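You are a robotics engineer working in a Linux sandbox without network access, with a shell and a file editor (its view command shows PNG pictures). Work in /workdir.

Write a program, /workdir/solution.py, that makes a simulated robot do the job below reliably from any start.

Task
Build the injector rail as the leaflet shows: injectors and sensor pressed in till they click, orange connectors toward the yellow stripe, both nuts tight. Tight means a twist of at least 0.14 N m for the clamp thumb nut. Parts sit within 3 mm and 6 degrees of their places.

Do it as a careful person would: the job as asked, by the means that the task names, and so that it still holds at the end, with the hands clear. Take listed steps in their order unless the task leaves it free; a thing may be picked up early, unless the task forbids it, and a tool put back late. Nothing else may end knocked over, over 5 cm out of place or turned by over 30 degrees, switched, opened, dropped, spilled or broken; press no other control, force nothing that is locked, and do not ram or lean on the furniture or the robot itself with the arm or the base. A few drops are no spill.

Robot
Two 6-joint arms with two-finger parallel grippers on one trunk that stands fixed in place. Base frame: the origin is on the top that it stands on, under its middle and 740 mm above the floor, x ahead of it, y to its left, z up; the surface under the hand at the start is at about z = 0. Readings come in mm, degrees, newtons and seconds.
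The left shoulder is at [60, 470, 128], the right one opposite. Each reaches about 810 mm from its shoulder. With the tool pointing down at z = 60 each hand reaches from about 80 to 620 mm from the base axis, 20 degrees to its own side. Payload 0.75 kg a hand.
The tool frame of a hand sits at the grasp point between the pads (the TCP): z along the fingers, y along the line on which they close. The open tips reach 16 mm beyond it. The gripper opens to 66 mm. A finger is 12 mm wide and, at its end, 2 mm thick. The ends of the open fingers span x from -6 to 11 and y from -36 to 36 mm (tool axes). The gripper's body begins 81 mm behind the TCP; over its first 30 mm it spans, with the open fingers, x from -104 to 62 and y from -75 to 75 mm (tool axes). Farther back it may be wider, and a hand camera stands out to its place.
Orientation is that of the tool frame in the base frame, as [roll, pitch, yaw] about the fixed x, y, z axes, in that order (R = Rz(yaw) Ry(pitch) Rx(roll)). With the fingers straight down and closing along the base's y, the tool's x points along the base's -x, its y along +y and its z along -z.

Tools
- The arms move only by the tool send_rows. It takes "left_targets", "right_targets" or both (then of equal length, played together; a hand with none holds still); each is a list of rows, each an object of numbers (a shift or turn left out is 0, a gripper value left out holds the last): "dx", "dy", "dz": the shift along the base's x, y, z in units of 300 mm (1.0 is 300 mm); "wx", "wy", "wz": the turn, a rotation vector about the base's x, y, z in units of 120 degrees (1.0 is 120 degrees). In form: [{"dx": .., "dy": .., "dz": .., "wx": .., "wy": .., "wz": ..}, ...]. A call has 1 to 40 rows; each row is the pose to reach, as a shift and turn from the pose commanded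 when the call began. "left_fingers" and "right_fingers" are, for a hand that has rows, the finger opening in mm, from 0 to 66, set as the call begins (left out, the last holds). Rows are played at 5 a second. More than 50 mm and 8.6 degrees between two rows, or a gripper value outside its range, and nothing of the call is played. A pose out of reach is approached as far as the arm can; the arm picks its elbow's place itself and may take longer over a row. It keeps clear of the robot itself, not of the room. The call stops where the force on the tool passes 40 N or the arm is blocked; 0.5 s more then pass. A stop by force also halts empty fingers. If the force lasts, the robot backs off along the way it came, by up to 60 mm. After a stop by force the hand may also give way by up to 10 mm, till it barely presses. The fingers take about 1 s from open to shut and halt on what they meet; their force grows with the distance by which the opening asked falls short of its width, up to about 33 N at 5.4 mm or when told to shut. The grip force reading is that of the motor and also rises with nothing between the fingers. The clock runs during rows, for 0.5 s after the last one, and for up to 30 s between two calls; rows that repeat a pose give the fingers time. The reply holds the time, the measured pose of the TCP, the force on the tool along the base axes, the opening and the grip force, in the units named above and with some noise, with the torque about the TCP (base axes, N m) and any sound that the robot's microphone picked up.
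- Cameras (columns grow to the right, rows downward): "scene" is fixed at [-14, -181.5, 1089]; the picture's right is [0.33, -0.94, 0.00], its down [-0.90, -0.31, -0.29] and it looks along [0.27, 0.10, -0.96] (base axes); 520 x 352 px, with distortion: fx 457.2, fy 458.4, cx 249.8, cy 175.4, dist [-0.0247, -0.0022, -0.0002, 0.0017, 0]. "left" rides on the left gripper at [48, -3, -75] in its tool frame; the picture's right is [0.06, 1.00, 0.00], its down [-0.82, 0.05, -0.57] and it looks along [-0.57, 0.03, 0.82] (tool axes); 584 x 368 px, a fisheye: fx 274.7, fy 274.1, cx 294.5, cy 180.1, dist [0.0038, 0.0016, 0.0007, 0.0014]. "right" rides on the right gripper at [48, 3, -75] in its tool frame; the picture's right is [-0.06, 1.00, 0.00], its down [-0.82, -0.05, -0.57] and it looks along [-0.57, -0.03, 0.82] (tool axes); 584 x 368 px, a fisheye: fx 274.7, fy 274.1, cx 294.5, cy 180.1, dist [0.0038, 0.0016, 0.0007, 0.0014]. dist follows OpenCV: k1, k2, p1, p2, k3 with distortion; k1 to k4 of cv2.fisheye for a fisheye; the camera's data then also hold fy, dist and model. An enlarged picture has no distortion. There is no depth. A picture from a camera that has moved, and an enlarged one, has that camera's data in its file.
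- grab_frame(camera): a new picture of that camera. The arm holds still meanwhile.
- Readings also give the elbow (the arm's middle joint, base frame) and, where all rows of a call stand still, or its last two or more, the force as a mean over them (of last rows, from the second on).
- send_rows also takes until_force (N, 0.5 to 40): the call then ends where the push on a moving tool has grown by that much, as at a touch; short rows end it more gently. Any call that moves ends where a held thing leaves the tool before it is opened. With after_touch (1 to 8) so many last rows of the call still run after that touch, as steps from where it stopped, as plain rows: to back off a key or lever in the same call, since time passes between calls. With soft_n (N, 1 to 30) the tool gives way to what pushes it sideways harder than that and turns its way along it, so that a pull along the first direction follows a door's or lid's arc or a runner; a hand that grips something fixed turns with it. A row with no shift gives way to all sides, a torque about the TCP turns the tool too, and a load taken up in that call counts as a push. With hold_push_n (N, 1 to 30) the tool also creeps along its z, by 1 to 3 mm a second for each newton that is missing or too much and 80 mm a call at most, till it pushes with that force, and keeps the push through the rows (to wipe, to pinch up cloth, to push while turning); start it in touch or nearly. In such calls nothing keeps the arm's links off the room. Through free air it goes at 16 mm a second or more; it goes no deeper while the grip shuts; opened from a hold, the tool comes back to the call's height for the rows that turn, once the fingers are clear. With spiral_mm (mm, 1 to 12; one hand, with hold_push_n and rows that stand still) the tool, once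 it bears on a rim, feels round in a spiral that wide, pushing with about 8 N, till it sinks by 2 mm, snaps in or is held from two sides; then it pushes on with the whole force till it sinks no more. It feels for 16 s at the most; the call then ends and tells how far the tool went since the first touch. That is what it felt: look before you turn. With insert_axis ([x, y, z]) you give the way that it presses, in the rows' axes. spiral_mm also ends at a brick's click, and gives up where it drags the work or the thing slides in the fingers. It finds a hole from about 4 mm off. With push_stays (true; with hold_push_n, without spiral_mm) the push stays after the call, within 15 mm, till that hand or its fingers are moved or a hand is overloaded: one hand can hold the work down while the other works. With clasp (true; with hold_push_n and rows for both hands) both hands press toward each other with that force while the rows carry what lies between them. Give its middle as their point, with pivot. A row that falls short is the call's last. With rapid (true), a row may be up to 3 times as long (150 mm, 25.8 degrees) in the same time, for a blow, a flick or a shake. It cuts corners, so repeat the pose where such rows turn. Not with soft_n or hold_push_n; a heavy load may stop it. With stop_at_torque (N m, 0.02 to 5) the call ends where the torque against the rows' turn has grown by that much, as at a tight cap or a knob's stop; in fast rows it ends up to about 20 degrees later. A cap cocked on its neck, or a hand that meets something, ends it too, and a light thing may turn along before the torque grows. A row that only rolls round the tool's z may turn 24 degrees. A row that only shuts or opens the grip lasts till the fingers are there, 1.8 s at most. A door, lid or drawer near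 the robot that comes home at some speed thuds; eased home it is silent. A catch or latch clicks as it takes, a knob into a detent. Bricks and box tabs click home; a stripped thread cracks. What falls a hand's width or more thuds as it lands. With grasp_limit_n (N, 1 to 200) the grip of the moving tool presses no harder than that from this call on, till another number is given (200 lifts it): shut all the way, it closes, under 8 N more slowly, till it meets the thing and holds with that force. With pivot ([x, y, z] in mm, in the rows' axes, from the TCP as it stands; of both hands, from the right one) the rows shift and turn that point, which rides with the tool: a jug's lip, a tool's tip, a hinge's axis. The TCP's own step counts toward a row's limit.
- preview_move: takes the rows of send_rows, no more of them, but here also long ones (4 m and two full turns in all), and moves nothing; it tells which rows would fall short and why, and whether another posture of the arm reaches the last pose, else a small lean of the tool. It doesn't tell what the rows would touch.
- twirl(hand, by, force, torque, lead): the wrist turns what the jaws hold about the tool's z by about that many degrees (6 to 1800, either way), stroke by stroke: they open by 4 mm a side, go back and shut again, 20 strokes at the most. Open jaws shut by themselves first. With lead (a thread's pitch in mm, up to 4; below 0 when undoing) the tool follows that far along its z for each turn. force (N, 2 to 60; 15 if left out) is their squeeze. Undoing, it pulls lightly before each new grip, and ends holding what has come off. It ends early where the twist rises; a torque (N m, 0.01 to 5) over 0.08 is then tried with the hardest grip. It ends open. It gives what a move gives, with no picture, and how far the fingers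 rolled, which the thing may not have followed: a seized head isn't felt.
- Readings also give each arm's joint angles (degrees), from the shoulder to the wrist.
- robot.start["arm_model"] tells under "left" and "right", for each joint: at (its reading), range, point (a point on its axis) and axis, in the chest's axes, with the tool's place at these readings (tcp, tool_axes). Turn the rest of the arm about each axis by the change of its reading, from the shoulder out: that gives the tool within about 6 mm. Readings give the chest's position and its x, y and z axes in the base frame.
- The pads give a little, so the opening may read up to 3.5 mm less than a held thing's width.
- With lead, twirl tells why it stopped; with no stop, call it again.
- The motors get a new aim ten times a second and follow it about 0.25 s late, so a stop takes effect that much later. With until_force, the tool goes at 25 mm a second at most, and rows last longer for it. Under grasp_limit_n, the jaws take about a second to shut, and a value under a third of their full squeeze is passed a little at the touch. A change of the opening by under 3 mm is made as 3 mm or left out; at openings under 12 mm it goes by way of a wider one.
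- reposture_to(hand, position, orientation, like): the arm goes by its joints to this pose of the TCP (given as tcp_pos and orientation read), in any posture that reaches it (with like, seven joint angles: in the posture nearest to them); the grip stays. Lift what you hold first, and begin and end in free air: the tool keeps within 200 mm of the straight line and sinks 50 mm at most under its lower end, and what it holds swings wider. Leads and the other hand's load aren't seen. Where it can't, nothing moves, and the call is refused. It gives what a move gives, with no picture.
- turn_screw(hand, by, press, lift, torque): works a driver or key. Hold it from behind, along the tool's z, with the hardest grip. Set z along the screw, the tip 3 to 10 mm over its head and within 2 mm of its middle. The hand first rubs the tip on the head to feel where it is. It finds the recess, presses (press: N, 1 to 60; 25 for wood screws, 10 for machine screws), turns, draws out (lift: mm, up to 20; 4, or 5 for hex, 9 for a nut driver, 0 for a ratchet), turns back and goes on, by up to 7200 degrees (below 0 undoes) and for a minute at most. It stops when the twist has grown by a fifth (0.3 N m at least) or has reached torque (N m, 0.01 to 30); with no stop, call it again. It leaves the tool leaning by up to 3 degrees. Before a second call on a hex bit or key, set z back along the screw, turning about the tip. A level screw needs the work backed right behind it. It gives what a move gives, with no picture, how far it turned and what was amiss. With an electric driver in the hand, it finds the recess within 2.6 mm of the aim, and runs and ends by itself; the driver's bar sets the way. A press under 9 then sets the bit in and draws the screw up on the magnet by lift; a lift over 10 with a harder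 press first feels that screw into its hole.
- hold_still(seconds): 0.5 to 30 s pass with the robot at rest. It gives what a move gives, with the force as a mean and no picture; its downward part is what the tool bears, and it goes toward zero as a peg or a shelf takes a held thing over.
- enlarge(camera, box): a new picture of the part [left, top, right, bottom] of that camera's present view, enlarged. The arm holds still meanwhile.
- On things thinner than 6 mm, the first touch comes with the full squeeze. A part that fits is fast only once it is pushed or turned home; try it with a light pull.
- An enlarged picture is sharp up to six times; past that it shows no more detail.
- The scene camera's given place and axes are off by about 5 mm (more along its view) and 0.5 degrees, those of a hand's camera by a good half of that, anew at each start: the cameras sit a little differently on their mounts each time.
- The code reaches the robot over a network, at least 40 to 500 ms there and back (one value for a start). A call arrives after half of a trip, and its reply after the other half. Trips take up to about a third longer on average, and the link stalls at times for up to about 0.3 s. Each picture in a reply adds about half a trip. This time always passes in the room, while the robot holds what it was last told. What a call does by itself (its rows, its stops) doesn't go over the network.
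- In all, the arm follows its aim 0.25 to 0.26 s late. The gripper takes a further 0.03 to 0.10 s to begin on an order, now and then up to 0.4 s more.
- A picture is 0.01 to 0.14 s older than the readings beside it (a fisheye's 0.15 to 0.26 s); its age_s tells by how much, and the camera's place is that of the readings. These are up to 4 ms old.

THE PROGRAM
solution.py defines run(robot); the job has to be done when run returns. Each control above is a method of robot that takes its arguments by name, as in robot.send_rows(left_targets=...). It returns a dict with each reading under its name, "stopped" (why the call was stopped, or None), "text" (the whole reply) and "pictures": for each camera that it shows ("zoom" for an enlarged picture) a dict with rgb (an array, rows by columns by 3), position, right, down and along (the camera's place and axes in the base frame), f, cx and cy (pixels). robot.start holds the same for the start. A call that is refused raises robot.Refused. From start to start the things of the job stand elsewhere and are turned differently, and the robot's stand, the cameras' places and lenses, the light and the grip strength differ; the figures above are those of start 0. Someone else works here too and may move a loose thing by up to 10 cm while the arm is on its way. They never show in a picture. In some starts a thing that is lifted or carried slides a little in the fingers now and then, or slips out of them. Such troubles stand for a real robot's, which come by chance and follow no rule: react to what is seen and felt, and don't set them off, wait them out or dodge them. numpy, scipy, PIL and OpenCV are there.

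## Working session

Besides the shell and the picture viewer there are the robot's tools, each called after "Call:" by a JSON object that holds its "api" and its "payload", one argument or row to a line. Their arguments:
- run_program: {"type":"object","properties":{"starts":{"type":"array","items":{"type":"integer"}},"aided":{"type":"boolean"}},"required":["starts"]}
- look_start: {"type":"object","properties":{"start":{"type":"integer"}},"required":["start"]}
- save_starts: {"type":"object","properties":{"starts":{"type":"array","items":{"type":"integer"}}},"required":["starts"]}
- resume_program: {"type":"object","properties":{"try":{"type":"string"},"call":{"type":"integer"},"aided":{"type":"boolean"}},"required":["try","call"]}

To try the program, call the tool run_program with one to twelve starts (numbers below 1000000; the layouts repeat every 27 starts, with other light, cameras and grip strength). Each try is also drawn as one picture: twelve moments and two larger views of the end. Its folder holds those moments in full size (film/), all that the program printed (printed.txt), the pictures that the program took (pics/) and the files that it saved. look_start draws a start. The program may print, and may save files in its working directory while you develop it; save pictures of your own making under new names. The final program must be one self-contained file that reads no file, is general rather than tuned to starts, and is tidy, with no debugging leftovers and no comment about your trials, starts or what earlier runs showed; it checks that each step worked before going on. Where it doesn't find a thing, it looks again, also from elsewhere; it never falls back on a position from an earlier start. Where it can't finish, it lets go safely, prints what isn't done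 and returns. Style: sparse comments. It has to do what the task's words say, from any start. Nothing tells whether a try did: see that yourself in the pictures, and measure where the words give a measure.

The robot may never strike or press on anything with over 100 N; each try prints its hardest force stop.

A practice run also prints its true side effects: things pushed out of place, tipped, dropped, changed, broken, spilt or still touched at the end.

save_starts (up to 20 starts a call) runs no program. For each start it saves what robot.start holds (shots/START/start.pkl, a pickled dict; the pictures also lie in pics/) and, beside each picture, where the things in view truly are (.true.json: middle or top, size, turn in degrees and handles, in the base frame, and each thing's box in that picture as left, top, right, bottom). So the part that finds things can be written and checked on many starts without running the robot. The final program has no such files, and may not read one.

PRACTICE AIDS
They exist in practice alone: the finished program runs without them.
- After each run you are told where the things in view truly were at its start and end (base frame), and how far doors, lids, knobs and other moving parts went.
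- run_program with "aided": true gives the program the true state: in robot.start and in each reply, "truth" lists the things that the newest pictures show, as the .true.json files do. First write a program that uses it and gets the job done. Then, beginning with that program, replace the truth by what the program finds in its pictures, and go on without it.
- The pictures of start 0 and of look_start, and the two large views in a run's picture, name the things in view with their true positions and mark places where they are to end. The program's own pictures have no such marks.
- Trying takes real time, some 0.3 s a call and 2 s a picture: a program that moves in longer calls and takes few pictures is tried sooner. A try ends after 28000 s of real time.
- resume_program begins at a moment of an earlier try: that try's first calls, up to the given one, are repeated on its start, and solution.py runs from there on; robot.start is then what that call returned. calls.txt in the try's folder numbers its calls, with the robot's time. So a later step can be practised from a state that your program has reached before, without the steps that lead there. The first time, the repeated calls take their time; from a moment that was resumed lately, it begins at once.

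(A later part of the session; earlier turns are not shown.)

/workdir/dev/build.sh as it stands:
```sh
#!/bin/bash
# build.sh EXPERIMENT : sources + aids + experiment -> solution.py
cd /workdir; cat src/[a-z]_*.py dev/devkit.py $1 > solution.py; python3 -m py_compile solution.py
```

```bash
cd /workdir; bash dev/build.sh dev/x7.py; cat dev/x7.py; cat dev/s.py; rm -rf src_066; cp -r src src_066
```

```text
def run(robot):
    go_through(Job(robot))
#!/usr/bin/env python3
# summary of the last N runs
import sys, glob, re, os
runs = sorted(glob.glob('/workdir/runs/*'))
n = int(sys.argv[1]) if len(sys.argv) > 1 else 1
for r in runs[-n:]:
    p = r + '/out.txt'
    if not os.path.exists(p): print(r, 'no out'); continue
    L = open(p).read().split('\n'); step = ''
    print('#####', os.path.basename(r), [l for l in L if l.startswith('SAVED')][-1:], 'DONE' if 'DONE' in L else 'NOT DONE', 'relays', sum(' relay ' in l for l in L))
    for i, l in enumerate(L):
        if l.startswith('====='): step = l[6:]
        if re.search('TROUBLE|RESYNC|BLOCKED|patted|STOP(?! .*torque)|GONE|RAIL MOVED|Error|^NUT|replan', l): print('  ', i + 1, step, '|', l.strip()[:200])
```

Call:
{"api": "run_program", "payload": {
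  "starts": [27,28,29,30,35,37,40,42,50,53,33,51],
  "aided": true
}}

```text
start 27: the program ran to its end; ended at 2077 s after 936 calls; force stops 0; side effects: none; picture: runs/066_start27/film.png
truly, at the start (base frame, mm): injector rail body middle [257.0, -194.0, 45.0], turned 92.0 degrees; injector seal middle [207.0, 30.0, 6.0], turned -76.0 degrees; injector seal middle [339.0, -23.0, 6.0], turned -82.0 degrees; injector seal middle [405.0, 183.0, 6.0], turned 69.0 degrees; injector seal middle [408.0, 8.0, 6.0], turned 157.0 degrees; clamp bar middle [84.0, -213.0, 4.0], turned -101.0 degrees; gas injector middle [350.0, 335.0, 10.0], turned 118.0 degrees; gas injector middle [433.0, 104.0, 10.0], turned -169.0 degrees; gas injector middle [191.0, 107.0, 10.0], turned 22.0 degrees; gas injector middle [394.0, -219.0, 10.0], turned -1.0 degrees; clamp thumb nut middle [278.0, -454.0, 8.0], turned 25.0 degrees; clamp thumb nut middle [305.0, -559.0, 8.0], turned -45.0 degrees; pressure sensor middle [413.0, -363.0, 11.0], turned -56.0 degrees; injector block middle [315.0, 150.0, 16.0], turned -90.0 degrees; leaflet middle [595.0, -192.0, 133.0], turned -78.0 degrees; sensor block middle [360.0, -460.0, 10.0], turned -90.0 degrees
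truly, at the end (base frame, mm): injector rail body middle [251.0, -195.0, 45.0], turned 92.0 degrees; injector seal middle [249.0, -147.0, 35.0], turned -5.0 degrees; injector seal middle [250.0, -187.0, 35.0], turned 51.0 degrees; clamp bar middle [250.0, -207.0, 78.0], turned 92.0 degrees; gas injector middle [257.0, -187.0, 53.0], turned 91.0 degrees; gas injector middle [256.0, -147.0, 53.0], turned 92.0 degrees; gas injector middle [259.0, -227.0, 53.0], turned 92.0 degrees; gas injector middle [260.0, -267.0, 53.0], turned 92.0 degrees; clamp thumb nut middle [255.0, -301.0, 90.0], turned -14.0 degrees; clamp thumb nut middle [248.0, -113.0, 90.0], turned -56.0 degrees; pressure sensor middle [246.0, -79.0, 43.0], turned 141.0 degrees; sensor block middle [360.0, -460.0, 10.0], turned -90.0 degrees; injector block middle [315.0, 150.0, 16.0], turned -90.0 degrees

start 28: the program ran to its end; ended at 2135 s after 1250 calls; force stops 0; side effects: none; picture: runs/066_start28/film.png
truly, at the start (base frame, mm): injector rail body middle [280.0, -42.0, 45.0], turned -90.0 degrees; injector seal middle [196.0, 108.0, 6.0], turned 35.0 degrees; injector seal middle [420.0, 139.0, 6.0], turned 160.0 degrees; injector seal middle [153.0, 8.0, 6.0], turned -69.0 degrees; injector seal middle [176.0, -195.0, 6.0], turned -110.0 degrees; clamp bar middle [452.0, -276.0, 4.0], turned -3.0 degrees; gas injector middle [348.0, 419.0, 10.0], turned 73.0 degrees; gas injector middle [377.0, -21.0, 10.0], turned -122.0 degrees; gas injector middle [236.0, 436.0, 10.0], turned 176.0 degrees; gas injector middle [132.0, 284.0, 10.0], turned 82.0 degrees; clamp thumb nut middle [173.0, -147.0, 8.0], turned 59.0 degrees; clamp thumb nut middle [395.0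, -110.0, 8.0], turned -50.0 degrees; pressure sensor middle [273.0, -317.0, 11.0], turned -49.0 degrees; injector block middle [315.0, 250.0, 16.0], turned -90.0 degrees; leaflet middle [582.0, -22.0, 133.0], turned -93.0 degrees; sensor block middle [360.0, -360.0, 10.0], turned -90.0 degrees
truly, at the end (base frame, mm): injector rail body middle [273.0, -45.0, 45.0], turned -91.0 degrees; injector seal middle [271.0, -92.0, 35.0], turned -9.0 degrees; clamp bar middle [273.0, -34.0, 78.0], turned -92.0 degrees; gas injector middle [265.0, -52.0, 53.0], turned -92.0 degrees; gas injector middle [264.0, -92.0, 53.0], turned -92.0 degrees; gas injector middle [266.0, -12.0, 53.0], turned -92.0 degrees; gas injector middle [267.0, 28.0, 53.0], turned -92.0 degrees; clamp thumb nut middle [271.0, -126.0, 90.0], turned 178.0 degrees; clamp thumb nut middle [275.0, 61.0, 90.0], turned -152.0 degrees; pressure sensor middle [270.0, -160.0, 43.0], turned -149.0 degrees; sensor block middle [360.0, -360.0, 10.0], turned -90.0 degrees; injector block middle [315.0, 250.0, 16.0], turned -90.0 degrees

start 29: the program ran to its end; ended at 1568 s after 869 calls; force stops 0; side effects: none; picture: runs/066_start29/film.png
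truly, at the start (base frame, mm): injector rail body middle [227.0, -265.0, 45.0], turned -83.0 degrees; injector seal middle [225.0, -77.0, 6.0], turned 169.0 degrees; injector seal middle [200.0, 197.0, 6.0], turned -4.0 degrees; injector seal middle [136.0, 140.0, 6.0], turned -96.0 degrees; injector seal middle [320.0, -112.0, 6.0], turned -113.0 degrees; clamp bar middle [388.0, -289.0, 4.0], turned 81.0 degrees; gas injector middle [245.0, 321.0, 10.0], turned -1.0 degrees; gas injector middle [166.0, 74.0, 10.0], turned 118.0 degrees; gas injector middle [365.0, -12.0, 10.0], turned 159.0 degrees; gas injector middle [147.0, -43.0, 10.0], turned -142.0 degrees; clamp thumb nut middle [132.0, -152.0, 8.0], turned 159.0 degrees; clamp thumb nut middle [292.0, -554.0, 8.0], turned -152.0 degrees; pressure sensor middle [325.0, -242.0, 11.0], turned 83.0 degrees; injector block middle [315.0, 150.0, 16.0], turned -90.0 degrees; leaflet middle [574.0, -42.0, 133.0], turned -87.0 degrees; sensor block middle [360.0, -460.0, 10.0], turned -90.0 degrees
truly, at the end (base frame, mm): injector rail body middle [221.0, -266.0, 45.0], turned -84.0 degrees; injector seal middle [217.0, -234.0, 35.0], turned -3.0 degrees; injector seal middle [226.0, -314.0, 35.0], turned -141.0 degrees; injector seal middle [213.0, -194.0, 35.0], turned 122.0 degrees; clamp bar middle [219.0, -255.0, 78.0], turned 96.0 degrees; gas injector middle [219.0, -314.0, 53.0], turned -84.0 degrees; gas injector middle [210.0, -235.0, 53.0], turned -85.0 degrees; gas injector middle [215.0, -275.0, 53.0], turned -84.0 degrees; gas injector middle [206.0, -195.0, 53.0], turned -84.0 degrees; clamp thumb nut middle [209.0, -161.0, 90.0], turned 94.0 degrees; clamp thumb nut middle [230.0, -347.0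, 90.0], turned 5.0 degrees; pressure sensor middle [234.0, -381.0, 43.0], turned -67.0 degrees; sensor block middle [360.0, -460.0, 10.0], turned -90.0 degrees; injector block middle [315.0, 150.0, 16.0], turned -90.0 degrees

start 30: the program ran to its end; ended at 1709 s after 924 calls; force stops 0; side effects: none; picture: runs/066_start30/film.png
truly, at the start (base frame, mm): injector rail body middle [280.0, 58.0, 45.0], turned -90.0 degrees; injector seal middle [427.0, 134.0, 6.0], turned -132.0 degrees; injector seal middle [164.0, 395.0, 6.0], turned 83.0 degrees; injector seal middle [181.0, 117.0, 6.0], turned 135.0 degrees; injector seal middle [358.0, 41.0, 6.0], turned 32.0 degrees; clamp bar middle [266.0, -278.0, 4.0], turned -98.0 degrees; gas injector middle [475.0, 321.0, 10.0], turned 62.0 degrees; gas injector middle [227.0, 280.0, 10.0], turned 1.0 degrees; gas injector middle [105.0, 149.0, 10.0], turned -106.0 degrees; gas injector middle [103.0, 25.0, 10.0], turned 30.0 degrees; clamp thumb nut middle [71.0, -224.0, 8.0], turned 18.0 degrees; clamp thumb nut middle [131.0, -255.0, 8.0], turned -159.0 degrees; pressure sensor middle [465.0, -235.0, 11.0], turned -101.0 degrees; injector block middle [315.0, 350.0, 16.0], turned -90.0 degrees; leaflet middle [587.0, 27.0, 133.0], turned -98.0 degrees; sensor block middle [360.0, -260.0, 10.0], turned -90.0 degrees
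truly, at the end (base frame, mm): injector rail body middle [278.0, 58.0, 45.0], turned -89.0 degrees; injector seal middle [278.0, 10.0, 35.0], turned -156.0 degrees; clamp bar middle [277.0, 69.0, 78.0], turned 91.0 degrees; gas injector middle [271.0, 10.0, 53.0], turned -90.0 degrees; gas injector middle [271.0, 50.0, 53.0], turned -89.0 degrees; gas injector middle [270.0, 130.0, 53.0], turned -90.0 degrees; gas injector middle [271.0, 90.0, 53.0], turned -90.0 degrees; clamp thumb nut middle [279.0, -24.0, 90.0], turned -109.0 degrees; clamp thumb nut middle [277.0, 164.0, 90.0], turned 72.0 degrees; pressure sensor middle [279.0, -58.0, 43.0], turned -72.0 degrees; injector block middle [315.0, 350.0, 16.0], turned -90.0 degrees; sensor block middle [360.0, -260.0, 10.0], turned -90.0 degrees

start 35: the program ran to its end; ended at 1910 s after 997 calls; force stops 0; side effects: none; picture: runs/066_start35/film.png
truly, at the start (base frame, mm): injector rail body middle [226.0, 7.0, 45.0], turned 94.0 degrees; injector seal middle [337.0, 515.0, 6.0], turned 44.0 degrees; injector seal middle [368.0, 90.0, 6.0], turned 148.0 degrees; injector seal middle [128.0, -17.0, 6.0], turned 5.0 degrees; injector seal middle [49.0, 203.0, 6.0], turned 29.0 degrees; clamp bar middle [108.0, -266.0, 4.0], turned 8.0 degrees; gas injector middle [440.0, 190.0, 10.0], turned -178.0 degrees; gas injector middle [214.0, 446.0, 10.0], turned -159.0 degrees; gas injector middle [447.0, 427.0, 10.0], turned 82.0 degrees; gas injector middle [461.0, 505.0, 10.0], turned -24.0 degrees; clamp thumb nut middle [231.0, -210.0, 8.0], turned 178.0 degrees; clamp thumb nut middle [334.0, 38.0, 8.0], turned 97.0 degrees; pressure sensor middle [350.0, -81.0, 11.0],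 turned -59.0 degrees; leaflet middle [558.0, -83.0, 133.0], turned -92.0 degrees; sensor block middle [360.0, -260.0, 10.0], turned -90.0 degrees; injector block middle [315.0, 350.0, 16.0], turned -90.0 degrees
truly, at the end (base frame, mm): injector rail body middle [225.0, 7.0, 45.0], turned 94.0 degrees; injector seal middle [230.0, -66.0, 35.0], turned 76.0 degrees; clamp bar middle [226.0, -5.0, 78.0], turned -86.0 degrees; gas injector middle [236.0, -65.0, 53.0], turned 94.0 degrees; gas injector middle [229.0, 54.0, 53.0], turned 94.0 degrees; gas injector middle [231.0, 14.0, 53.0], turned 94.0 degrees; gas injector middle [234.0, -26.0, 53.0], turned 93.0 degrees; clamp thumb nut middle [232.0, -100.0, 90.0], turned 1.0 degrees; clamp thumb nut middle [220.0, 88.0, 90.0], turned 22.0 degrees; pressure sensor middle [217.0, 122.0, 43.0], turned -164.0 degrees; injector block middle [315.0, 350.0, 16.0], turned -90.0 degrees; sensor block middle [360.0, -260.0, 10.0], turned -90.0 degrees

start 37: the program ran to its end; ended at 2143 s after 1019 calls; force stops 0; side effects: none; picture: runs/066_start37/film.png
truly, at the start (base frame, mm): injector rail body middle [268.0, -274.0, 45.0], turned -176.0 degrees; injector seal middle [187.0, 0.0, 6.0], turned -70.0 degrees; injector seal middle [83.0, 149.0, 6.0], turned 40.0 degrees; injector seal middle [237.0, -73.0, 6.0], turned 76.0 degrees; injector seal middle [422.0, 235.0, 6.0], turned 174.0 degrees; clamp bar middle [534.0, -449.0, 4.0], turned 110.0 degrees; gas injector middle [335.0, 58.0, 10.0], turned -84.0 degrees; gas injector middle [167.0, 274.0, 10.0], turned -155.0 degrees; gas injector middle [320.0, -61.0, 10.0], turned 167.0 degrees; gas injector middle [483.0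, 374.0, 10.0], turned -21.0 degrees; clamp thumb nut middle [400.0, -487.0, 8.0], turned -167.0 degrees; clamp thumb nut middle [266.0, -445.0, 8.0], turned -53.0 degrees; pressure sensor middle [272.0, -180.0, 11.0], turned 11.0 degrees; injector block middle [315.0, 200.0, 16.0], turned -90.0 degrees; sensor block middle [360.0, -410.0, 10.0], turned -90.0 degrees; leaflet middle [578.0, -13.0, 133.0], turned -92.0 degrees
truly, at the end (base frame, mm): injector rail body middle [266.0, -289.0, 45.0], turned -178.0 degrees; injector seal middle [298.0, -288.0, 35.0], turned 71.0 degrees; injector seal middle [258.0, -289.0, 35.0], turned -86.0 degrees; injector seal middle [338.0, -286.0, 35.0], turned 89.0 degrees; injector seal middle [219.0, -291.0, 35.0], turned -154.0 degrees; clamp bar middle [278.0, -289.0, 78.0], turned 2.0 degrees; gas injector middle [338.0, -279.0, 53.0], turned -178.0 degrees; gas injector middle [218.0, -284.0, 53.0], turned -178.0 degrees; gas injector middle [298.0, -281.0, 53.0], turned -178.0 degrees; gas injector middle [258.0, -282.0, 53.0], turned -178.0 degrees; clamp thumb nut middle [185.0, -292.0, 90.0], turned 34.0 degrees; clamp thumb nut middle [372.0, -285.0, 90.0], turned 108.0 degrees; pressure sensor middle [151.0, -293.0, 43.0], turned 122.0 degrees; sensor block middle [360.0, -410.0, 10.0], turned -90.0 degrees; injector block middle [315.0, 200.0, 16.0], turned -90.0 degrees

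start 40: the program ran to its end; ended at 2221 s after 1138 calls; force stops 0; side effects: none; picture: runs/066_start40/film.png
truly, at the start (base frame, mm): injector rail body middle [245.0, -86.0, 45.0], turned 179.0 degrees; injector seal middle [161.0, 269.0, 6.0], turned -63.0 degrees; injector seal middle [244.0, 312.0, 6.0], turned 157.0 degrees; injector seal middle [73.0, 37.0, 6.0], turned 2.0 degrees; injector seal middle [377.0, 11.0, 6.0], turned 147.0 degrees; clamp bar middle [229.0, -446.0, 4.0], turned 128.0 degrees; gas injector middle [255.0, 141.0, 10.0], turned -127.0 degrees; gas injector middle [42.0, 141.0, 10.0], turned 0.0 degrees; gas injector middle [184.0, 33.0, 10.0], turned -32.0 degrees; gas injector middle [274.0, 450.0, 10.0], turned -100.0 degrees; clamp thumb nut middle [142.0, -211.0, 8.0], turned -89.0 degrees; clamp thumb nut middle [179.0, -284.0, 8.0], turned 6.0 degrees; pressure sensor middle [320.0, -210.0, 11.0], turned -11.0 degrees; injector block middle [315.0, 250.0, 16.0], turned -90.0 degrees; leaflet middle [550.0, 9.0, 133.0], turned -93.0 degrees; sensor block middle [360.0, -360.0, 10.0], turned -90.0 degrees
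truly, at the end (base frame, mm): injector rail body middle [244.0, -92.0, 45.0], turned 178.0 degrees; injector seal middle [197.0, -90.0, 35.0], turned 155.0 degrees; injector seal middle [237.0, -91.0, 35.0], turned -96.0 degrees; injector seal middle [317.0, -94.0, 35.0], turned 14.0 degrees; injector seal middle [277.0, -93.0, 35.0], turned 71.0 degrees; clamp bar middle [257.0, -91.0, 78.0], turned 179.0 degrees; gas injector middle [277.0, -86.0, 53.0], turned 178.0 degrees; gas injector middle [237.0, -85.0, 53.0], turned 178.0 degrees; gas injector middle [317.0, -87.0, 53.0], turned 178.0 degrees; gas injector middle [197.0, -84.0, 53.0], turned 178.0 degrees; clamp thumb nut middle [163.0, -90.0, 90.0], turned -10.0 degrees; clamp thumb nut middle [351.0, -95.0, 90.0], turned -53.0 degrees; pressure sensor middle [129.0, -89.0, 43.0], turned -180.0 degrees; sensor block middle [360.0, -360.0, 10.0], turned -90.0 degrees; injector block middle [315.0, 250.0, 16.0], turned -90.0 degrees

start 42: the program ran to its end; ended at 3215 s after 1234 calls; force stops 0; side effects: none; picture: runs/066_start42/film.png
truly, at the start (base frame, mm): injector rail body middle [280.0, -42.0, 45.0], turned -90.0 degrees; injector seal middle [89.0, 207.0, 6.0], turned 158.0 degrees; injector seal middle [400.0, 318.0, 6.0], turned 29.0 degrees; injector seal middle [194.0, 39.0, 6.0], turned 57.0 degrees; injector seal middle [379.0, 84.0, 6.0], turned -118.0 degrees; clamp bar middle [236.0, -240.0, 4.0], turned -5.0 degrees; gas injector middle [221.0, 241.0, 10.0], turned 170.0 degrees; gas injector middle [375.0, -25.0, 10.0], turned -164.0 degrees; gas injector middle [476.0, 249.0, 10.0], turned -163.0 degrees; gas injector middle [177.0, -76.0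, 10.0], turned -24.0 degrees; clamp thumb nut middle [466.0, -371.0, 8.0], turned 101.0 degrees; clamp thumb nut middle [174.0, -148.0, 8.0], turned -41.0 degrees; pressure sensor middle [87.0, -228.0, 11.0], turned 112.0 degrees; leaflet middle [529.0, -125.0, 133.0], turned -88.0 degrees; sensor block middle [360.0, -360.0, 10.0], turned -90.0 degrees; injector block middle [315.0, 250.0, 16.0], turned -90.0 degrees
truly, at the end (base frame, mm): injector rail body middle [280.0, -42.0, 45.0], turned -90.0 degrees; injector seal middle [280.0, -50.0, 37.0], turned 55.0 degrees; injector seal middle [280.0, -10.0, 35.0], turned 123.0 degrees; injector seal middle [279.0, -90.0, 35.0], turned 25.0 degrees; injector seal middle [280.0, 30.0, 35.0], turned 80.0 degrees; clamp bar middle [236.0, -240.0, 4.0], turned -5.0 degrees; gas injector middle [221.0, 241.0, 10.0], turned 170.0 degrees; gas injector middle [375.0, -25.0, 10.0], turned -164.0 degrees; gas injector middle [476.0, 249.0, 10.0], turned -163.0 degrees; gas injector middle [177.0, -77.0, 10.0], turned -26.0 degrees; clamp thumb nut middle [466.0, -371.0, 8.0], turned 101.0 degrees; clamp thumb nut middle [174.0, -148.0, 8.0], turned -41.0 degrees; pressure sensor middle [87.0, -228.0, 11.0], turned 112.0 degrees; sensor block middle [360.0, -360.0, 10.0], turned -90.0 degrees; injector block middle [315.0, 250.0, 16.0], turned -90.0 degrees

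start 50: the program ran to its end; ended at 1631 s after 884 calls; force stops 0; side effects: none; picture: runs/066_start50/film.png
truly, at the start (base frame, mm): injector rail body middle [207.0, 55.0, 45.0], turned -141.0 degrees; injector seal middle [411.0, 437.0, 6.0], turned -159.0 degrees; injector seal middle [124.0, 240.0, 6.0], turned 6.0 degrees; injector seal middle [146.0, 336.0, 6.0], turned -145.0 degrees; injector seal middle [424.0, 345.0, 6.0], turned -121.0 degrees; clamp bar middle [249.0, -194.0, 4.0], turned -93.0 degrees; gas injector middle [235.0, 410.0, 10.0], turned 177.0 degrees; gas injector middle [29.0, 332.0, 10.0], turned -121.0 degrees; gas injector middle [536.0, 327.0, 10.0], turned 75.0 degrees; gas injector middle [5.0, 169.0, 10.0], turned 98.0 degrees; clamp thumb nut middle [70.0, -274.0, 8.0], turned -92.0 degrees; clamp thumb nut middle [296.0, -129.0, 8.0], turned 27.0 degrees; pressure sensor middle [190.0, -116.0, 11.0], turned 32.0 degrees; sensor block middle [360.0, -260.0, 10.0], turned -90.0 degrees; injector block middle [286.0, 339.0, 16.0], turned -94.0 degrees
truly, at the end (base frame, mm): injector rail body middle [206.0, 54.0, 45.0], turned -140.0 degrees; injector seal middle [201.0, 49.0, 35.0], turned -80.0 degrees; injector seal middle [231.0, 75.0, 35.0], turned -85.0 degrees; injector seal middle [170.0, 24.0, 35.0], turned 151.0 degrees; clamp bar middle [216.0, 61.0, 78.0], turned 40.0 degrees; gas injector middle [196.0, 55.0, 53.0], turned -140.0 degrees; gas injector middle [165.0, 29.0, 53.0], turned -141.0 degrees; gas injector middle [227.0, 80.0, 53.0], turned -140.0 degrees; gas injector middle [258.0, 106.0, 53.0], turned -140.0 degrees; clamp thumb nut middle [288.0, 122.0, 90.0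], turned 179.0 degrees; clamp thumb nut middle [144.0, 2.0, 90.0], turned -154.0 degrees; pressure sensor middle [117.0, -20.0, 43.0], turned -66.0 degrees; injector block middle [287.0, 338.0, 16.0], turned -94.0 degrees; sensor block middle [360.0, -260.0, 10.0], turned -90.0 degrees

start 53: the program ran to its end; ended at 2300 s after 1162 calls; force stops 0; side effects: none; picture: runs/066_start53/film.png
truly, at the start (base frame, mm): injector rail body middle [372.0, -108.0, 45.0], turned -95.0 degrees; injector seal middle [244.0, 113.0, 6.0], turned 108.0 degrees; injector seal middle [215.0, -71.0, 6.0], turned -164.0 degrees; injector seal middle [165.0, 270.0, 6.0], turned 88.0 degrees; injector seal middle [445.0, 309.0, 6.0], turned -91.0 degrees; clamp bar middle [243.0, -339.0, 4.0], turned -93.0 degrees; gas injector middle [187.0, -5.0, 10.0], turned 55.0 degrees; gas injector middle [465.0, 139.0, 10.0], turned 130.0 degrees; gas injector middle [181.0, 340.0, 10.0], turned 168.0 degrees; gas injector middle [395.0, 137.0, 10.0], turned 91.0 degrees; clamp thumb nut middle [274.0, -80.0, 8.0], turned -119.0 degrees; clamp thumb nut middle [313.0, -348.0, 8.0], turned 59.0 degrees; pressure sensor middle [261.0, -402.0, 15.0], turned -34.0 degrees; injector block middle [315.0, 200.0, 16.0], turned -90.0 degrees; leaflet middle [567.0, -136.0, 133.0], turned -86.0 degrees; sensor block middle [360.0, -410.0, 10.0], turned -90.0 degrees
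truly, at the end (base frame, mm): injector rail body middle [366.0, -112.0, 45.0], turned -96.0 degrees; injector seal middle [374.0, -40.0, 35.0], turned -28.0 degrees; injector seal middle [362.0, -159.0, 35.0], turned 81.0 degrees; clamp bar middle [366.0, -101.0, 78.0], turned 84.0 degrees; gas injector middle [366.0, -39.0, 53.0], turned -96.0 degrees; gas injector middle [362.0, -79.0, 53.0], turned -96.0 degrees; gas injector middle [354.0, -159.0, 53.0], turned -96.0 degrees; gas injector middle [358.0, -119.0, 53.0], turned -95.0 degrees; clamp thumb nut middle [377.0, -6.0, 90.0], turned -95.0 degrees; clamp thumb nut middle [358.0, -193.0, 90.0], turned 96.0 degrees; pressure sensor middle [354.0, -227.0, 43.0], turned -92.0 degrees; sensor block middle [360.0, -410.0, 10.0], turned -90.0 degrees; injector block middle [315.0, 200.0, 16.0], turned -90.0 degrees

start 33: the program ran to its end; ended at 1778 s after 1014 calls; force stops 0; side effects: none; picture: runs/066_start33/film.png
truly, at the start (base frame, mm): injector rail body middle [255.0, -209.0, 45.0], turned 77.0 degrees; injector seal middle [272.0, 6.0, 6.0], turned 51.0 degrees; injector seal middle [126.0, -66.0, 6.0], turned -98.0 degrees; injector seal middle [400.0, -14.0, 6.0], turned 156.0 degrees; injector seal middle [140.0, -3.0, 6.0], turned -114.0 degrees; clamp bar middle [103.0, -242.0, 4.0], turned 72.0 degrees; gas injector middle [47.0, 237.0, 10.0], turned -163.0 degrees; gas injector middle [240.0, 74.0, 10.0], turned -8.0 degrees; gas injector middle [173.0, 220.0, 10.0], turned 173.0 degrees; gas injector middle [416.0, 227.0, 10.0], turned 10.0 degrees; clamp thumb nut middle [380.0, -104.0, 8.0], turned 106.0 degrees; clamp thumb nut middle [398.0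, -200.0, 8.0], turned -53.0 degrees; pressure sensor middle [241.0, -545.0, 11.0], turned -6.0 degrees; injector block middle [315.0, 150.0, 16.0], turned -90.0 degrees; leaflet middle [588.0, -70.0, 133.0], turned -96.0 degrees; sensor block middle [360.0, -460.0, 10.0], turned -90.0 degrees
truly, at the end (base frame, mm): injector rail body middle [251.0, -210.0, 45.0], turned 76.0 degrees; injector seal middle [262.0, -164.0, 35.0], turned 39.0 degrees; injector seal middle [253.0, -202.0, 35.0], turned 17.0 degrees; clamp bar middle [247.0, -223.0, 78.0], turned 76.0 degrees; gas injector middle [269.0, -166.0, 53.0], turned 76.0 degrees; gas injector middle [240.0, -282.0, 53.0], turned 76.0 degrees; gas injector middle [250.0, -243.0, 53.0], turned 76.0 degrees; gas injector middle [259.0, -204.0, 53.0], turned 76.0 degrees; clamp thumb nut middle [225.0, -313.0, 90.0], turned -12.0 degrees; clamp thumb nut middle [271.0, -131.0, 90.0], turned 90.0 degrees; pressure sensor middle [279.0, -98.0, 43.0], turned 117.0 degrees; sensor block middle [360.0, -460.0, 10.0], turned -90.0 degrees; injector block middle [315.0, 150.0, 16.0], turned -90.0 degrees

start 51: the program ran to its end; ended at 1771 s after 1025 calls; force stops 0; side effects: none; picture: runs/066_start51/film.png
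truly, at the start (base frame, mm): injector rail body middle [286.0, -59.0, 45.0], turned -91.0 degrees; injector seal middle [188.0, 78.0, 6.0], turned 162.0 degrees; injector seal middle [281.0, 435.0, 6.0], turned 104.0 degrees; injector seal middle [134.0, 243.0, 6.0], turned 88.0 degrees; injector seal middle [200.0, 316.0, 6.0], turned -87.0 degrees; clamp bar middle [99.0, -214.0, 4.0], turned 59.0 degrees; gas injector middle [163.0, -32.0, 10.0], turned -173.0 degrees; gas injector middle [172.0, 159.0, 10.0], turned -41.0 degrees; gas injector middle [410.0, 121.0, 10.0], turned -173.0 degrees; gas injector middle [388.0, -147.0, 10.0], turned -110.0 degrees; clamp thumb nut middle [375.0, -246.0, 8.0], turned 24.0 degrees; clamp thumb nut middle [288.0, -311.0, 8.0], turned 157.0 degrees; pressure sensor middle [530.0, -355.0, 11.0], turned -131.0 degrees; sensor block middle [360.0, -360.0, 10.0], turned -90.0 degrees; leaflet middle [590.0, 16.0, 133.0], turned -101.0 degrees; injector block middle [315.0, 250.0, 16.0], turned -90.0 degrees
truly, at the end (base frame, mm): injector rail body middle [283.0, -59.0, 45.0], turned -91.0 degrees; injector seal middle [282.0, -106.0, 35.0], turned 13.0 degrees; clamp bar middle [282.0, -47.0, 78.0], turned 89.0 degrees; gas injector middle [276.0, -66.0, 53.0], turned -91.0 degrees; gas injector middle [276.0, -26.0, 53.0], turned -91.0 degrees; gas injector middle [276.0, 14.0, 53.0], turned -91.0 degrees; gas injector middle [275.0, -106.0, 53.0], turned -91.0 degrees; clamp thumb nut middle [282.0, -140.0, 90.0], turned 14.0 degrees; clamp thumb nut middle [284.0, 48.0, 90.0], turned -166.0 degrees; pressure sensor middle [282.0, -174.0, 43.0], turned -150.0 degrees; sensor block middle [360.0, -360.0, 10.0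], turned -90.0 degrees; injector block middle [315.0, 250.0, 16.0], turned -90.0 degrees
```

```bash
cd /workdir; python3 dev/s.py 12 | cut -c1-190
```

```text
##### 066_start27 ['SAVED step12 2060.2 cpu 91'] DONE relays 1
   336 injector 1 | GONE
   472 nut 2 | BLOCKED [1.6  3.11 1.08 1.89 3.23 2.77 2.56 2.2 ] [ 1.3  0.6 -1.2]
   480 nut 2 | BLOCKED [2.18 2.86 2.4  2.56 2.19] [ 1.7  1.6 -1.6]
   500 nut 2 | NUT 5.505248692119775 [np.float64(0.26)] ([256.0, -301.0, 90.0], -16.0, 0) ([255.0, -194.0, 45.0], 91.0, 0)
   545 nut 1 | BLOCKED [4.49 1.02 1.87 1.82 2.13 1.76 2.1  4.22 3.1  3.21] [-1.5 -3.9 -3.6]
   549 nut 1 | BLOCKED [1.87 1.62 1.7  2.8  3.78 2.19 2.4 ] [ 0.7  2.3 -0.1]
   559 nut 1 | BLOCKED [2.05 1.11 2.76 2.68 2.55 4.56] [-0.4 -0.6 -2.1]
   564 nut 1 | NUT 5.555783113784971 [np.float64(0.29999999999999993)] ([248.0, -113.0, 90.0], -56.0, 0) ([251.0, -195.0, 45.0], 92.0, 0)
##### 066_start28 ['SAVED step12 2121.8 cpu 135'] DONE relays 3
   122 seal 3 | t248 patted [ 1.42 -0.15  0.81  0.36 -0.22 -0.03] F [3.5 3.5 2. ] open 13.4 0.1
   198 seal 1 | t470 patted [-0.04  0.48  0.94  0.21  0.55 -0.05] F [0.8 2.9 0.3] open 12.8 0.0
   266 injector 3 | STOP stopped in row 6 (left hand): the held thing left the tool; the commanded pose is now the measured one [ 1.8 -0.1  0. ] [0.08, 0.01, -0.04]
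   267 injector 3 | TROUBLE Stopped('the left arm was stopped: stopped in row 6 (left hand): the held thing left the tool; the commanded pose is now the measured one')
   315 injector 3 | BLOCKED [2.98 4.61 3.69 2.19 2.77 4.28 3.64 5.81] [-4.1 -7.7 -3.2]
   343 injector 2 | STOP stopped in row 6 (left hand): the held thing left the tool; the commanded pose is now the measured one [ 2.5 -0.5  0.4] [0.02, 0.09, -0.01]
   344 injector 2 | TROUBLE Stopped('the left arm was stopped: stopped in row 6 (left hand): the held thing left the tool; the commanded pose is now the measured one')
   419 injector 1 | BLOCKED [3.97 2.97 4.29 3.92 4.54 4.17] [ 0.   8.3 -0.6]
   421 injector 1 | TROUBLE Trouble('the hand does not get to the injector')
   432 injector 1 | BLOCKED [4.   3.84 3.6  3.7  3.71 3.72] [-0.1  1.9 -1.4]
   434 injector 1 | TROUBLE Trouble('the hand does not get to the injector')
   439 injector 1 | RESYNC [ 0.   -0.3   1.99 -0.17 -1.17  0.51]
   506 sensor 1 | BLOCKED [1.35 2.61 3.04 3.36 3.45] [-0.5 -0.5 -3.5]
   590 nut 2 | BLOCKED [3.12 2.56 5.71 3.4  1.46 2.4  2.73 2.02 3.08] [-1.7  0.2 -1.8]
   614 nut 2 | BLOCKED [2.27 5.2  3.45 4.34 3.03] [ 1.1 -3.   1.8]
   621 nut 2 | BLOCKED [5.19 1.78 1.04 1.28 2.12 4.6  3.05 3.89] [ 5.2 -9.   1.9]
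   638 nut 2 | NUT 5.587438050330211 [np.float64(0.29500000000000004)] ([276.0, 66.0, 90.0], -150.0, 0) ([277.0, -41.0, 45.0], -90.0, 0)
   663 nut 1 | BLOCKED [2.08 1.43 1.03 2.87 2.1  2.48 2.49] [ 1.9  3.1 -0.8]
   684 nut 1 | BLOCKED [4.53 1.53 1.02 1.66 1.59 4.11 2.27 2.84 2.96] [3.3 4.1 0.4]
   704 nut 1 | NUT 5.505655820714058 [np.float64(0.27)] ([271.0, -126.0, 90.0], 178.0, 0) ([273.0, -45.0, 45.0], -91.0, 0)
##### 066_start29 ['SAVED step12 1555.6 cpu 106'] DONE relays 3
   511 nut 2 | NUT 5.538013577284765 [np.float64(0.29000000000000004)] ([210.0, -160.0, 90.0], 96.0, 0) ([224.0, -265.0, 45.0], -82.0, 0)
   569 nut 1 | NUT 5.561959090837831 [np.float64(0.29000000000000004)] ([230.0, -347.0, 90.0], 5.0, 0) ([221.0, -266.0, 45.0], -84.0, 0)
##### 066_start30 ['SAVED step12 1695.4 cpu 89'] DONE relays 2
   349 sensor 1 | replan [ -2.75  -0.63   0.96  -2.78 -13.47   0.24]
   415 bar 1 | BLOCKED [4.17 1.08 2.3  2.86 2.39 4.44] [-4.1 -7.2 -4.1]
   495 nut 2 | NUT 5.530897445309624 [np.float64(0.365)] ([277.0, 165.0, 90.0], 72.0, 0) ([278.0, 58.0, 45.0], -89.0, 0)
   555 nut 1 | NUT 5.509222098568538 [np.float64(0.26)] ([279.0, -24.0, 90.0], -109.0, 0) ([278.0, 58.0, 45.0], -89.0, 0)
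##### 066_start33 ['SAVED step12 1764.7 cpu 104'] DONE relays 1
   320 injector 1 | replan [11.6   4.   -1.64 -0.14 -1.72  0.07]
   419 bar 1 | GONE
   505 nut 2 | NUT 5.518054720451017 [np.float64(0.30500000000000005)] ([225.0, -313.0, 90.0], -12.0, 0) ([251.0, -210.0, 45.0], 76.0, 0)
   544 nut 1 | BLOCKED [1.64 3.65 1.53 2.45 2.01 1.51 1.41 1.56 2.91 2.67 2.06 3.99] [-3.2 -4.7 -4. ]
   555 nut 1 | BLOCKED [2.99 1.26 1.49 1.09 1.1  1.47 3.08 2.58 2.96 2.77] [-0.9 -1.1 -1.7]
   572 nut 1 | NUT 5.61777279399183 [np.float64(0.265)] ([271.0, -131.0, 90.0], 90.0, 0) ([251.0, -210.0, 45.0], 76.0, 0)
##### 066_start35 ['SAVED step12 1899.6 cpu 198'] DONE relays 5
   302 injector 1 | STOP stopped in row 5 (left hand): the held thing left the tool; the commanded pose is now the measured one [-0.5 -0.8  1.4] [0.01, 0.14, 0.08]
   303 injector 1 | TROUBLE Stopped('the left arm was stopped: stopped in row 5 (left hand): the held thing left the tool; the commanded pose is now the measured one')
   406 bar 1 | BLOCKED [3.79 3.62 2.14 2.16 3.24 2.09 2.91] [ 0.5  2.9 -0.7]
   454 nut 2 | BLOCKED [2.18 2.18 2.51 1.26 1.22 1.4  1.39 1.53 2.72 2.21 3.18 4.17] [-0.7 -1.4 -1.7]
   464 nut 2 | BLOCKED [2.07 2.56 2.22 3.16 3.15] [ 1.9  3.9 -0.1]
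   472 nut 2 | NUT 5.558994042366986 [np.float64(0.26)] ([232.0, -100.0, 90.0], 1.0, 0) ([225.0, 6.0, 45.0], 94.0, 0)
   487 nut 1 | STOP stopped in row 8 (left hand): the held thing left the tool; the commanded pose is now the measured one [ 3.4 -5.6  1.8] [0.17, 0.07, 0.05]
   488 nut 1 | TROUBLE Stopped('the left arm was stopped: stopped in row 8 (left hand): the held thing left the tool; the commanded pose is now the measured one')
   518 nut 1 | replan [ 0.25 -0.01 -1.42 -2.57  2.86 -0.03]
   527 nut 1 | replan [ 0.61 -0.79 -0.96  5.6   2.07  0.  ]
   541 nut 1 | BLOCKED [4.65 4.7  4.65 4.7  4.85] [2.5 1.  3.5]
   601 nut 1 | BLOCKED [1.5  1.16 2.42 2.73 1.38 3.85 1.03 1.02 2.19 2.2  3.4  2.95] [ 0.4  1.2 -1. ]
   612 nut 1 | NUT 5.474541840942957 [np.float64(0.35500000000000004)] ([220.0, 88.0, 90.0], 22.0, 0) ([225.0, 7.0, 45.0], 94.0, 0)
##### 066_start37 ['SAVED step12 2127.6 cpu 114'] DONE relays 3
   151 seal 2 | t364 patted [ 0.21  0.13  0.04 -0.    0.63  0.09] F [ 0.1 -0.6 -2.5] open 13.2 0.0
   199 seal 1 | t519 patted [ 0.4   0.33  0.39  0.08 -0.22  0.26] F [-0.8 -0.2 -0.6] open 13.2 0.1
   562 nut 2 | NUT 5.550743830135352 [np.float64(0.265)] ([374.0, -284.0, 90.0], 107.0, 0) ([267.0, -286.0, 45.0], -179.0, 0)
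   602 nut 1 | BLOCKED [1.44 1.88 2.05 2.87 2.53 2.1 ] [ 0.4  1.  -1.9]
   622 nut 1 | NUT 5.534169883470359 [np.float64(0.255)] ([185.0, -292.0, 90.0], 34.0, 0) ([266.0, -289.0, 45.0], -178.0, 0)
##### 066_start40 ['SAVED step12 2206.3 cpu 146'] DONE relays 4
   97 seal 3 | BLOCKED [1.98 2.15 2.12 3.34 4.48] [ 6.7 11.2  0.9]
   99 seal 3 | TROUBLE Trouble('the hand does not get to the seal')
   316 injector 2 | replan [-0.27 -0.48 -1.54  1.25  1.47 -0.05]
   503 sensor 1 | TROUBLE Trouble('the sensor does not enter its port')
   552 bar 1 | GONE
   635 nut 2 | NUT 5.505364888334788 [np.float64(0.265)] ([351.0, -94.0, 90.0], -54.0, 0) ([245.0, -91.0, 45.0], 178.0, 0)
   694 nut 1 | NUT 5.60041938280956 [np.float64(0.26)] ([163.0, -90.0, 90.0], -10.0, 0) ([244.0, -92.0, 45.0], 178.0, 0)
##### 066_start42 ['SAVED step03 874.9 cpu 70'] NOT DONE relays 83
   98 seal 4 | t226 patted [ 1.06  0.02  3.29  0.06 -0.24  0.09] F [-0.2 -1.4  2.8] open 12.9 0.1
   102 seal 4 | TROUBLE Trouble('the seal does not sit in its port')
   129 seal 4 | TROUBLE Trouble('the seal does not sit in its port')
   158 seal 4 | TROUBLE Trouble('the seal does not sit in its port')
   164 seal 4 | replan [ 0.89 -6.12 -0.81  1.6   1.12 -0.14]
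   168 seal 4 | replan [-1.85  3.62 -1.56  0.71 -0.4  -0.2 ]
   182 seal 4 | STOP stopped in row 2 (left hand): the held thing left the tool; the commanded pose is now the measured one [-0.7  2.5 -0.2] [-0.22, -0.03, -0.05]
   183 seal 4 | TROUBLE Stopped('the left arm was stopped: stopped in row 2 (left hand): the held thing left the tool; the commanded pose is now the measured one')
   194 seal 4 | TROUBLE Trouble('cannot reach over the seal')
   242 seal 3 | TROUBLE Missing('the seal is not where it was put')
   281 seal 2 | replan [ 0.87 -1.3  -0.22 -1.73 11.27  0.07]
   329 seal 1 | BLOCKED [3.84 3.92 3.93 4.05 3.93] [1.6 3.6 6.1]
   332 seal 1 | TROUBLE Trouble('the seal is not in the fingers')
   348 seal 1 | GONE
   360 seal 1 | GONE
   369 seal 1 | GONE
   378 seal 1 | GONE
   387 seal 1 | GONE
   396 seal 1 | GONE
   409 seal 1 | GONE
   422 seal 1 | GONE
   435 seal 1 | GONE
   448 seal 1 | GONE
   449 seal 1 | TROUBLE Trouble('could not get hold of the seal')
   461 seal 1 | GONE
   470 seal 1 | GONE
   479 seal 1 | GONE
   492 seal 1 | GONE
   502 seal 1 | GONE
   511 seal 1 | GONE
   520 seal 1 | GONE
   529 seal 1 | GONE
   538 seal 1 | GONE
   547 seal 1 | GONE
   548 seal 1 | TROUBLE Trouble('could not get hold of the seal')
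   564 seal 1 | GONE
   577 seal 1 | GONE
   586 seal 1 | GONE
   600 seal 1 | GONE
   609 seal 1 | GONE
   621 seal 1 | GONE
   630 seal 1 | GONE
   644 seal 1 | GONE
   653 seal 1 | GONE
   666 seal 1 | GONE
   667 seal 1 | TROUBLE Trouble('could not get hold of the seal')
   679 seal 1 | GONE
   688 seal 1 | GONE
   697 seal 1 | GONE
   706 seal 1 | GONE
   715 seal 1 | GONE
   724 seal 1 | GONE
   738 seal 1 | GONE
   752 seal 1 | GONE
   765 seal 1 | GONE
   778 seal 1 | GONE
   779 seal 1 | TROUBLE Trouble('could not get hold of the seal')
   812 seal 1 | replan [  -5.43   -1.14   -2.98 -132.07   -6.01  116.57]
   818 seal 1 | replan [  0.55   1.76  -2.5  -19.27   6.94   0.  ]
   823 seal 1 | replan [  1.86  -1.29   3.95  59.48  67.78 -67.74]
   828 seal 1 | replan [  0.43  -0.81   0.49 -31.95  -3.7   -5.88]
   833 seal 1 | replan [ 0.03 -0.25 -0.61 33.82 -0.91 -2.62]
   839 seal 1 | replan [  0.23  -0.3    0.32 -36.48  15.27  -5.14]
   846 seal 1 | replan [  0.23  -0.54  -4.14 -35.3  -41.49  98.54]
   852 seal 1 | replan [  -0.02   -1.28    3.45 -111.55   14.51  101.27]
   858 seal 1 | GONE
   869 seal 1 | replan [ -0.55  -2.59  -3.34 -33.44  -2.85  -0.  ]
   870 seal 1 | TROUBLE Trouble('could not get hold of the seal')
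   877 seal 1 | GONE
   890 seal 1 | GONE
   899 seal 1 | GONE
   908 seal 1 | GONE
   920 seal 1 | GONE
   929 seal 1 | GONE
   938 seal 1 | GONE
   947 seal 1 | GONE
   956 seal 1 | GONE
   965 seal 1 | GONE
   966 seal 1 | TROUBLE Trouble('could not get hold of the seal')
   982 seal 1 | GONE
   991 seal 1 | GONE
   1004 seal 1 | GONE
   1013 seal 1 | GONE
   1022 seal 1 | GONE
   1033 seal 1 | GONE
   1047 seal 1 | GONE
   1056 seal 1 | GONE
   1065 seal 1 | GONE
   1078 seal 1 | GONE
   1079 seal 1 | TROUBLE Trouble('could not get hold of the seal')
   1096 seal 1 | GONE
   1105 seal 1 | GONE
   1114 seal 1 | GONE
   1127 seal 1 | GONE
   1136 seal 1 | GONE
   1145 seal 1 | GONE
   1157 seal 1 | GONE
   1169 seal 1 | GONE
   1181 seal 1 | GONE
   1190 seal 1 | GONE
   1191 seal 1 | TROUBLE Trouble('could not get hold of the seal')
   1213 seal 1 | if max(a.reply['time_s'] for a in self.arms) > TIME_CAP: raise RuntimeError('time cap') #dev
   1215 seal 1 | RuntimeError: time cap
##### 066_start50 ['SAVED step12 1617.6 cpu 177'] DONE relays 5
   238 injector 3 | replan [ 3.35  0.98 -1.93  0.04  1.11  0.76]
   341 injector 1 | replan [-0.71 -1.11 -1.42  0.69  2.32 -0.33]
   530 nut 2 | NUT 5.471179427478101 [np.float64(0.27)] ([288.0, 123.0, 90.0], 178.0, 0) ([205.0, 56.0, 45.0], -141.0, 0)
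   591 nut 1 | NUT 5.5079646464076015 [np.float64(0.27)] ([144.0, 2.0, 90.0], -154.0, 0) ([206.0, 54.0, 45.0], -140.0, 0)
##### 066_start51 ['SAVED step12 1758.4 cpu 104'] DONE relays 3
   14  | RAIL MOVED
   17  | RAIL MOVED
   264 injector 3 | BLOCKED [1.75 1.8  3.7  3.99 2.07 1.82 3.11 3.44 4.46 3.1 ] [-0.8  6.1 -3. ]
   406 bar 1 | GONE
   428 bar 1 | BLOCKED [3.59 2.54 1.02 1.19 3.65 4.25 4.26 3.29] [ 0.4  1.7 -0.6]
   490 nut 2 | BLOCKED [2.23 1.54 2.49 3.49 2.61 2.22] [-1.8  2.1 -1.4]
   497 nut 2 | BLOCKED [1.75 2.03 2.71 3.35 4.4 ] [-2.9  3.4 -1.8]
   514 nut 2 | NUT 5.551458174530967 [np.float64(0.315)] ([284.0, 49.0, 90.0], -166.0, 0) ([284.0, -58.0, 45.0], -90.0, 0)
   577 nut 1 | NUT 5.47257865579595 [np.float64(0.27)] ([282.0, -140.0, 90.0], 14.0, 0) ([283.0, -59.0, 45.0], -91.0, 0)
##### 066_start53 ['SAVED step12 2286.0 cpu 134'] DONE relays 4
   347 injector 1 | TROUBLE Trouble('the injector sits badly in the fingers')
   516 nut 2 | BLOCKED [1.81 1.9  2.24 2.85 2.85 4.61] [-4.2 -7.5 -1.8]
   520 nut 2 | BLOCKED [2.38 4.79 2.62 5.86 6.87] [ 4.2  6.3 -0.9]
   524 nut 2 | BLOCKED [1.43 2.35 1.38 1.06 3.1  2.12 1.08 2.33 2.68 3.38 4.57] [4.4 6.6 1.1]
   528 nut 2 | BLOCKED [5.12 4.16 2.26 4.94 2.93 3.5  4.53] [-3.8 -6.9 -2.4]
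   542 nut 2 | NUT 5.649986677386908 [np.float64(0.29000000000000004)] ([375.0, -2.0, 90.0], -93.0, 0) ([368.0, -108.0, 45.0], -94.0, 0)
   566 nut 1 | BLOCKED [3.3  1.9  3.71 2.47 2.86 2.68] [-1.2 -1.1 -3.4]
   569 nut 1 | BLOCKED [2.61 1.11 2.62 3.31 2.46 2.66] [-3.1 -2.4 -2.7]
   572 nut 1 | BLOCKED [1.85 1.53 2.05 1.43 1.48 2.31 2.73 2.3  2.46] [-0.6 -0.8 -2.3]
   606 nut 1 | BLOCKED [8.67 2.91 1.99 2.61 1.55 1.37 2.72 2.68 3.48 2.91] [ 1.9  3.  -1.2]
   609 nut 1 | BLOCKED [2.5  2.04 2.29 1.11 3.23 2.42 3.07 3.8 ] [2.3 2.1 0.3]
   630 nut 1 | BLOCKED [8.8  3.62 4.28 3.38 2.94 3.39 4.55 3.02 3.45] [1.8 3.1 0.1]
   637 nut 1 | BLOCKED [5.17 5.58 3.07 2.89 2.38 4.21 4.59 4.42 2.75] [ 1.   2.  -0.7]
   651 nut 1 | NUT 5.572961595827537 [np.float64(0.28)] ([358.0, -193.0, 90.0], 96.0, 0) ([366.0, -112.0, 45.0], -96.0, 0)
```

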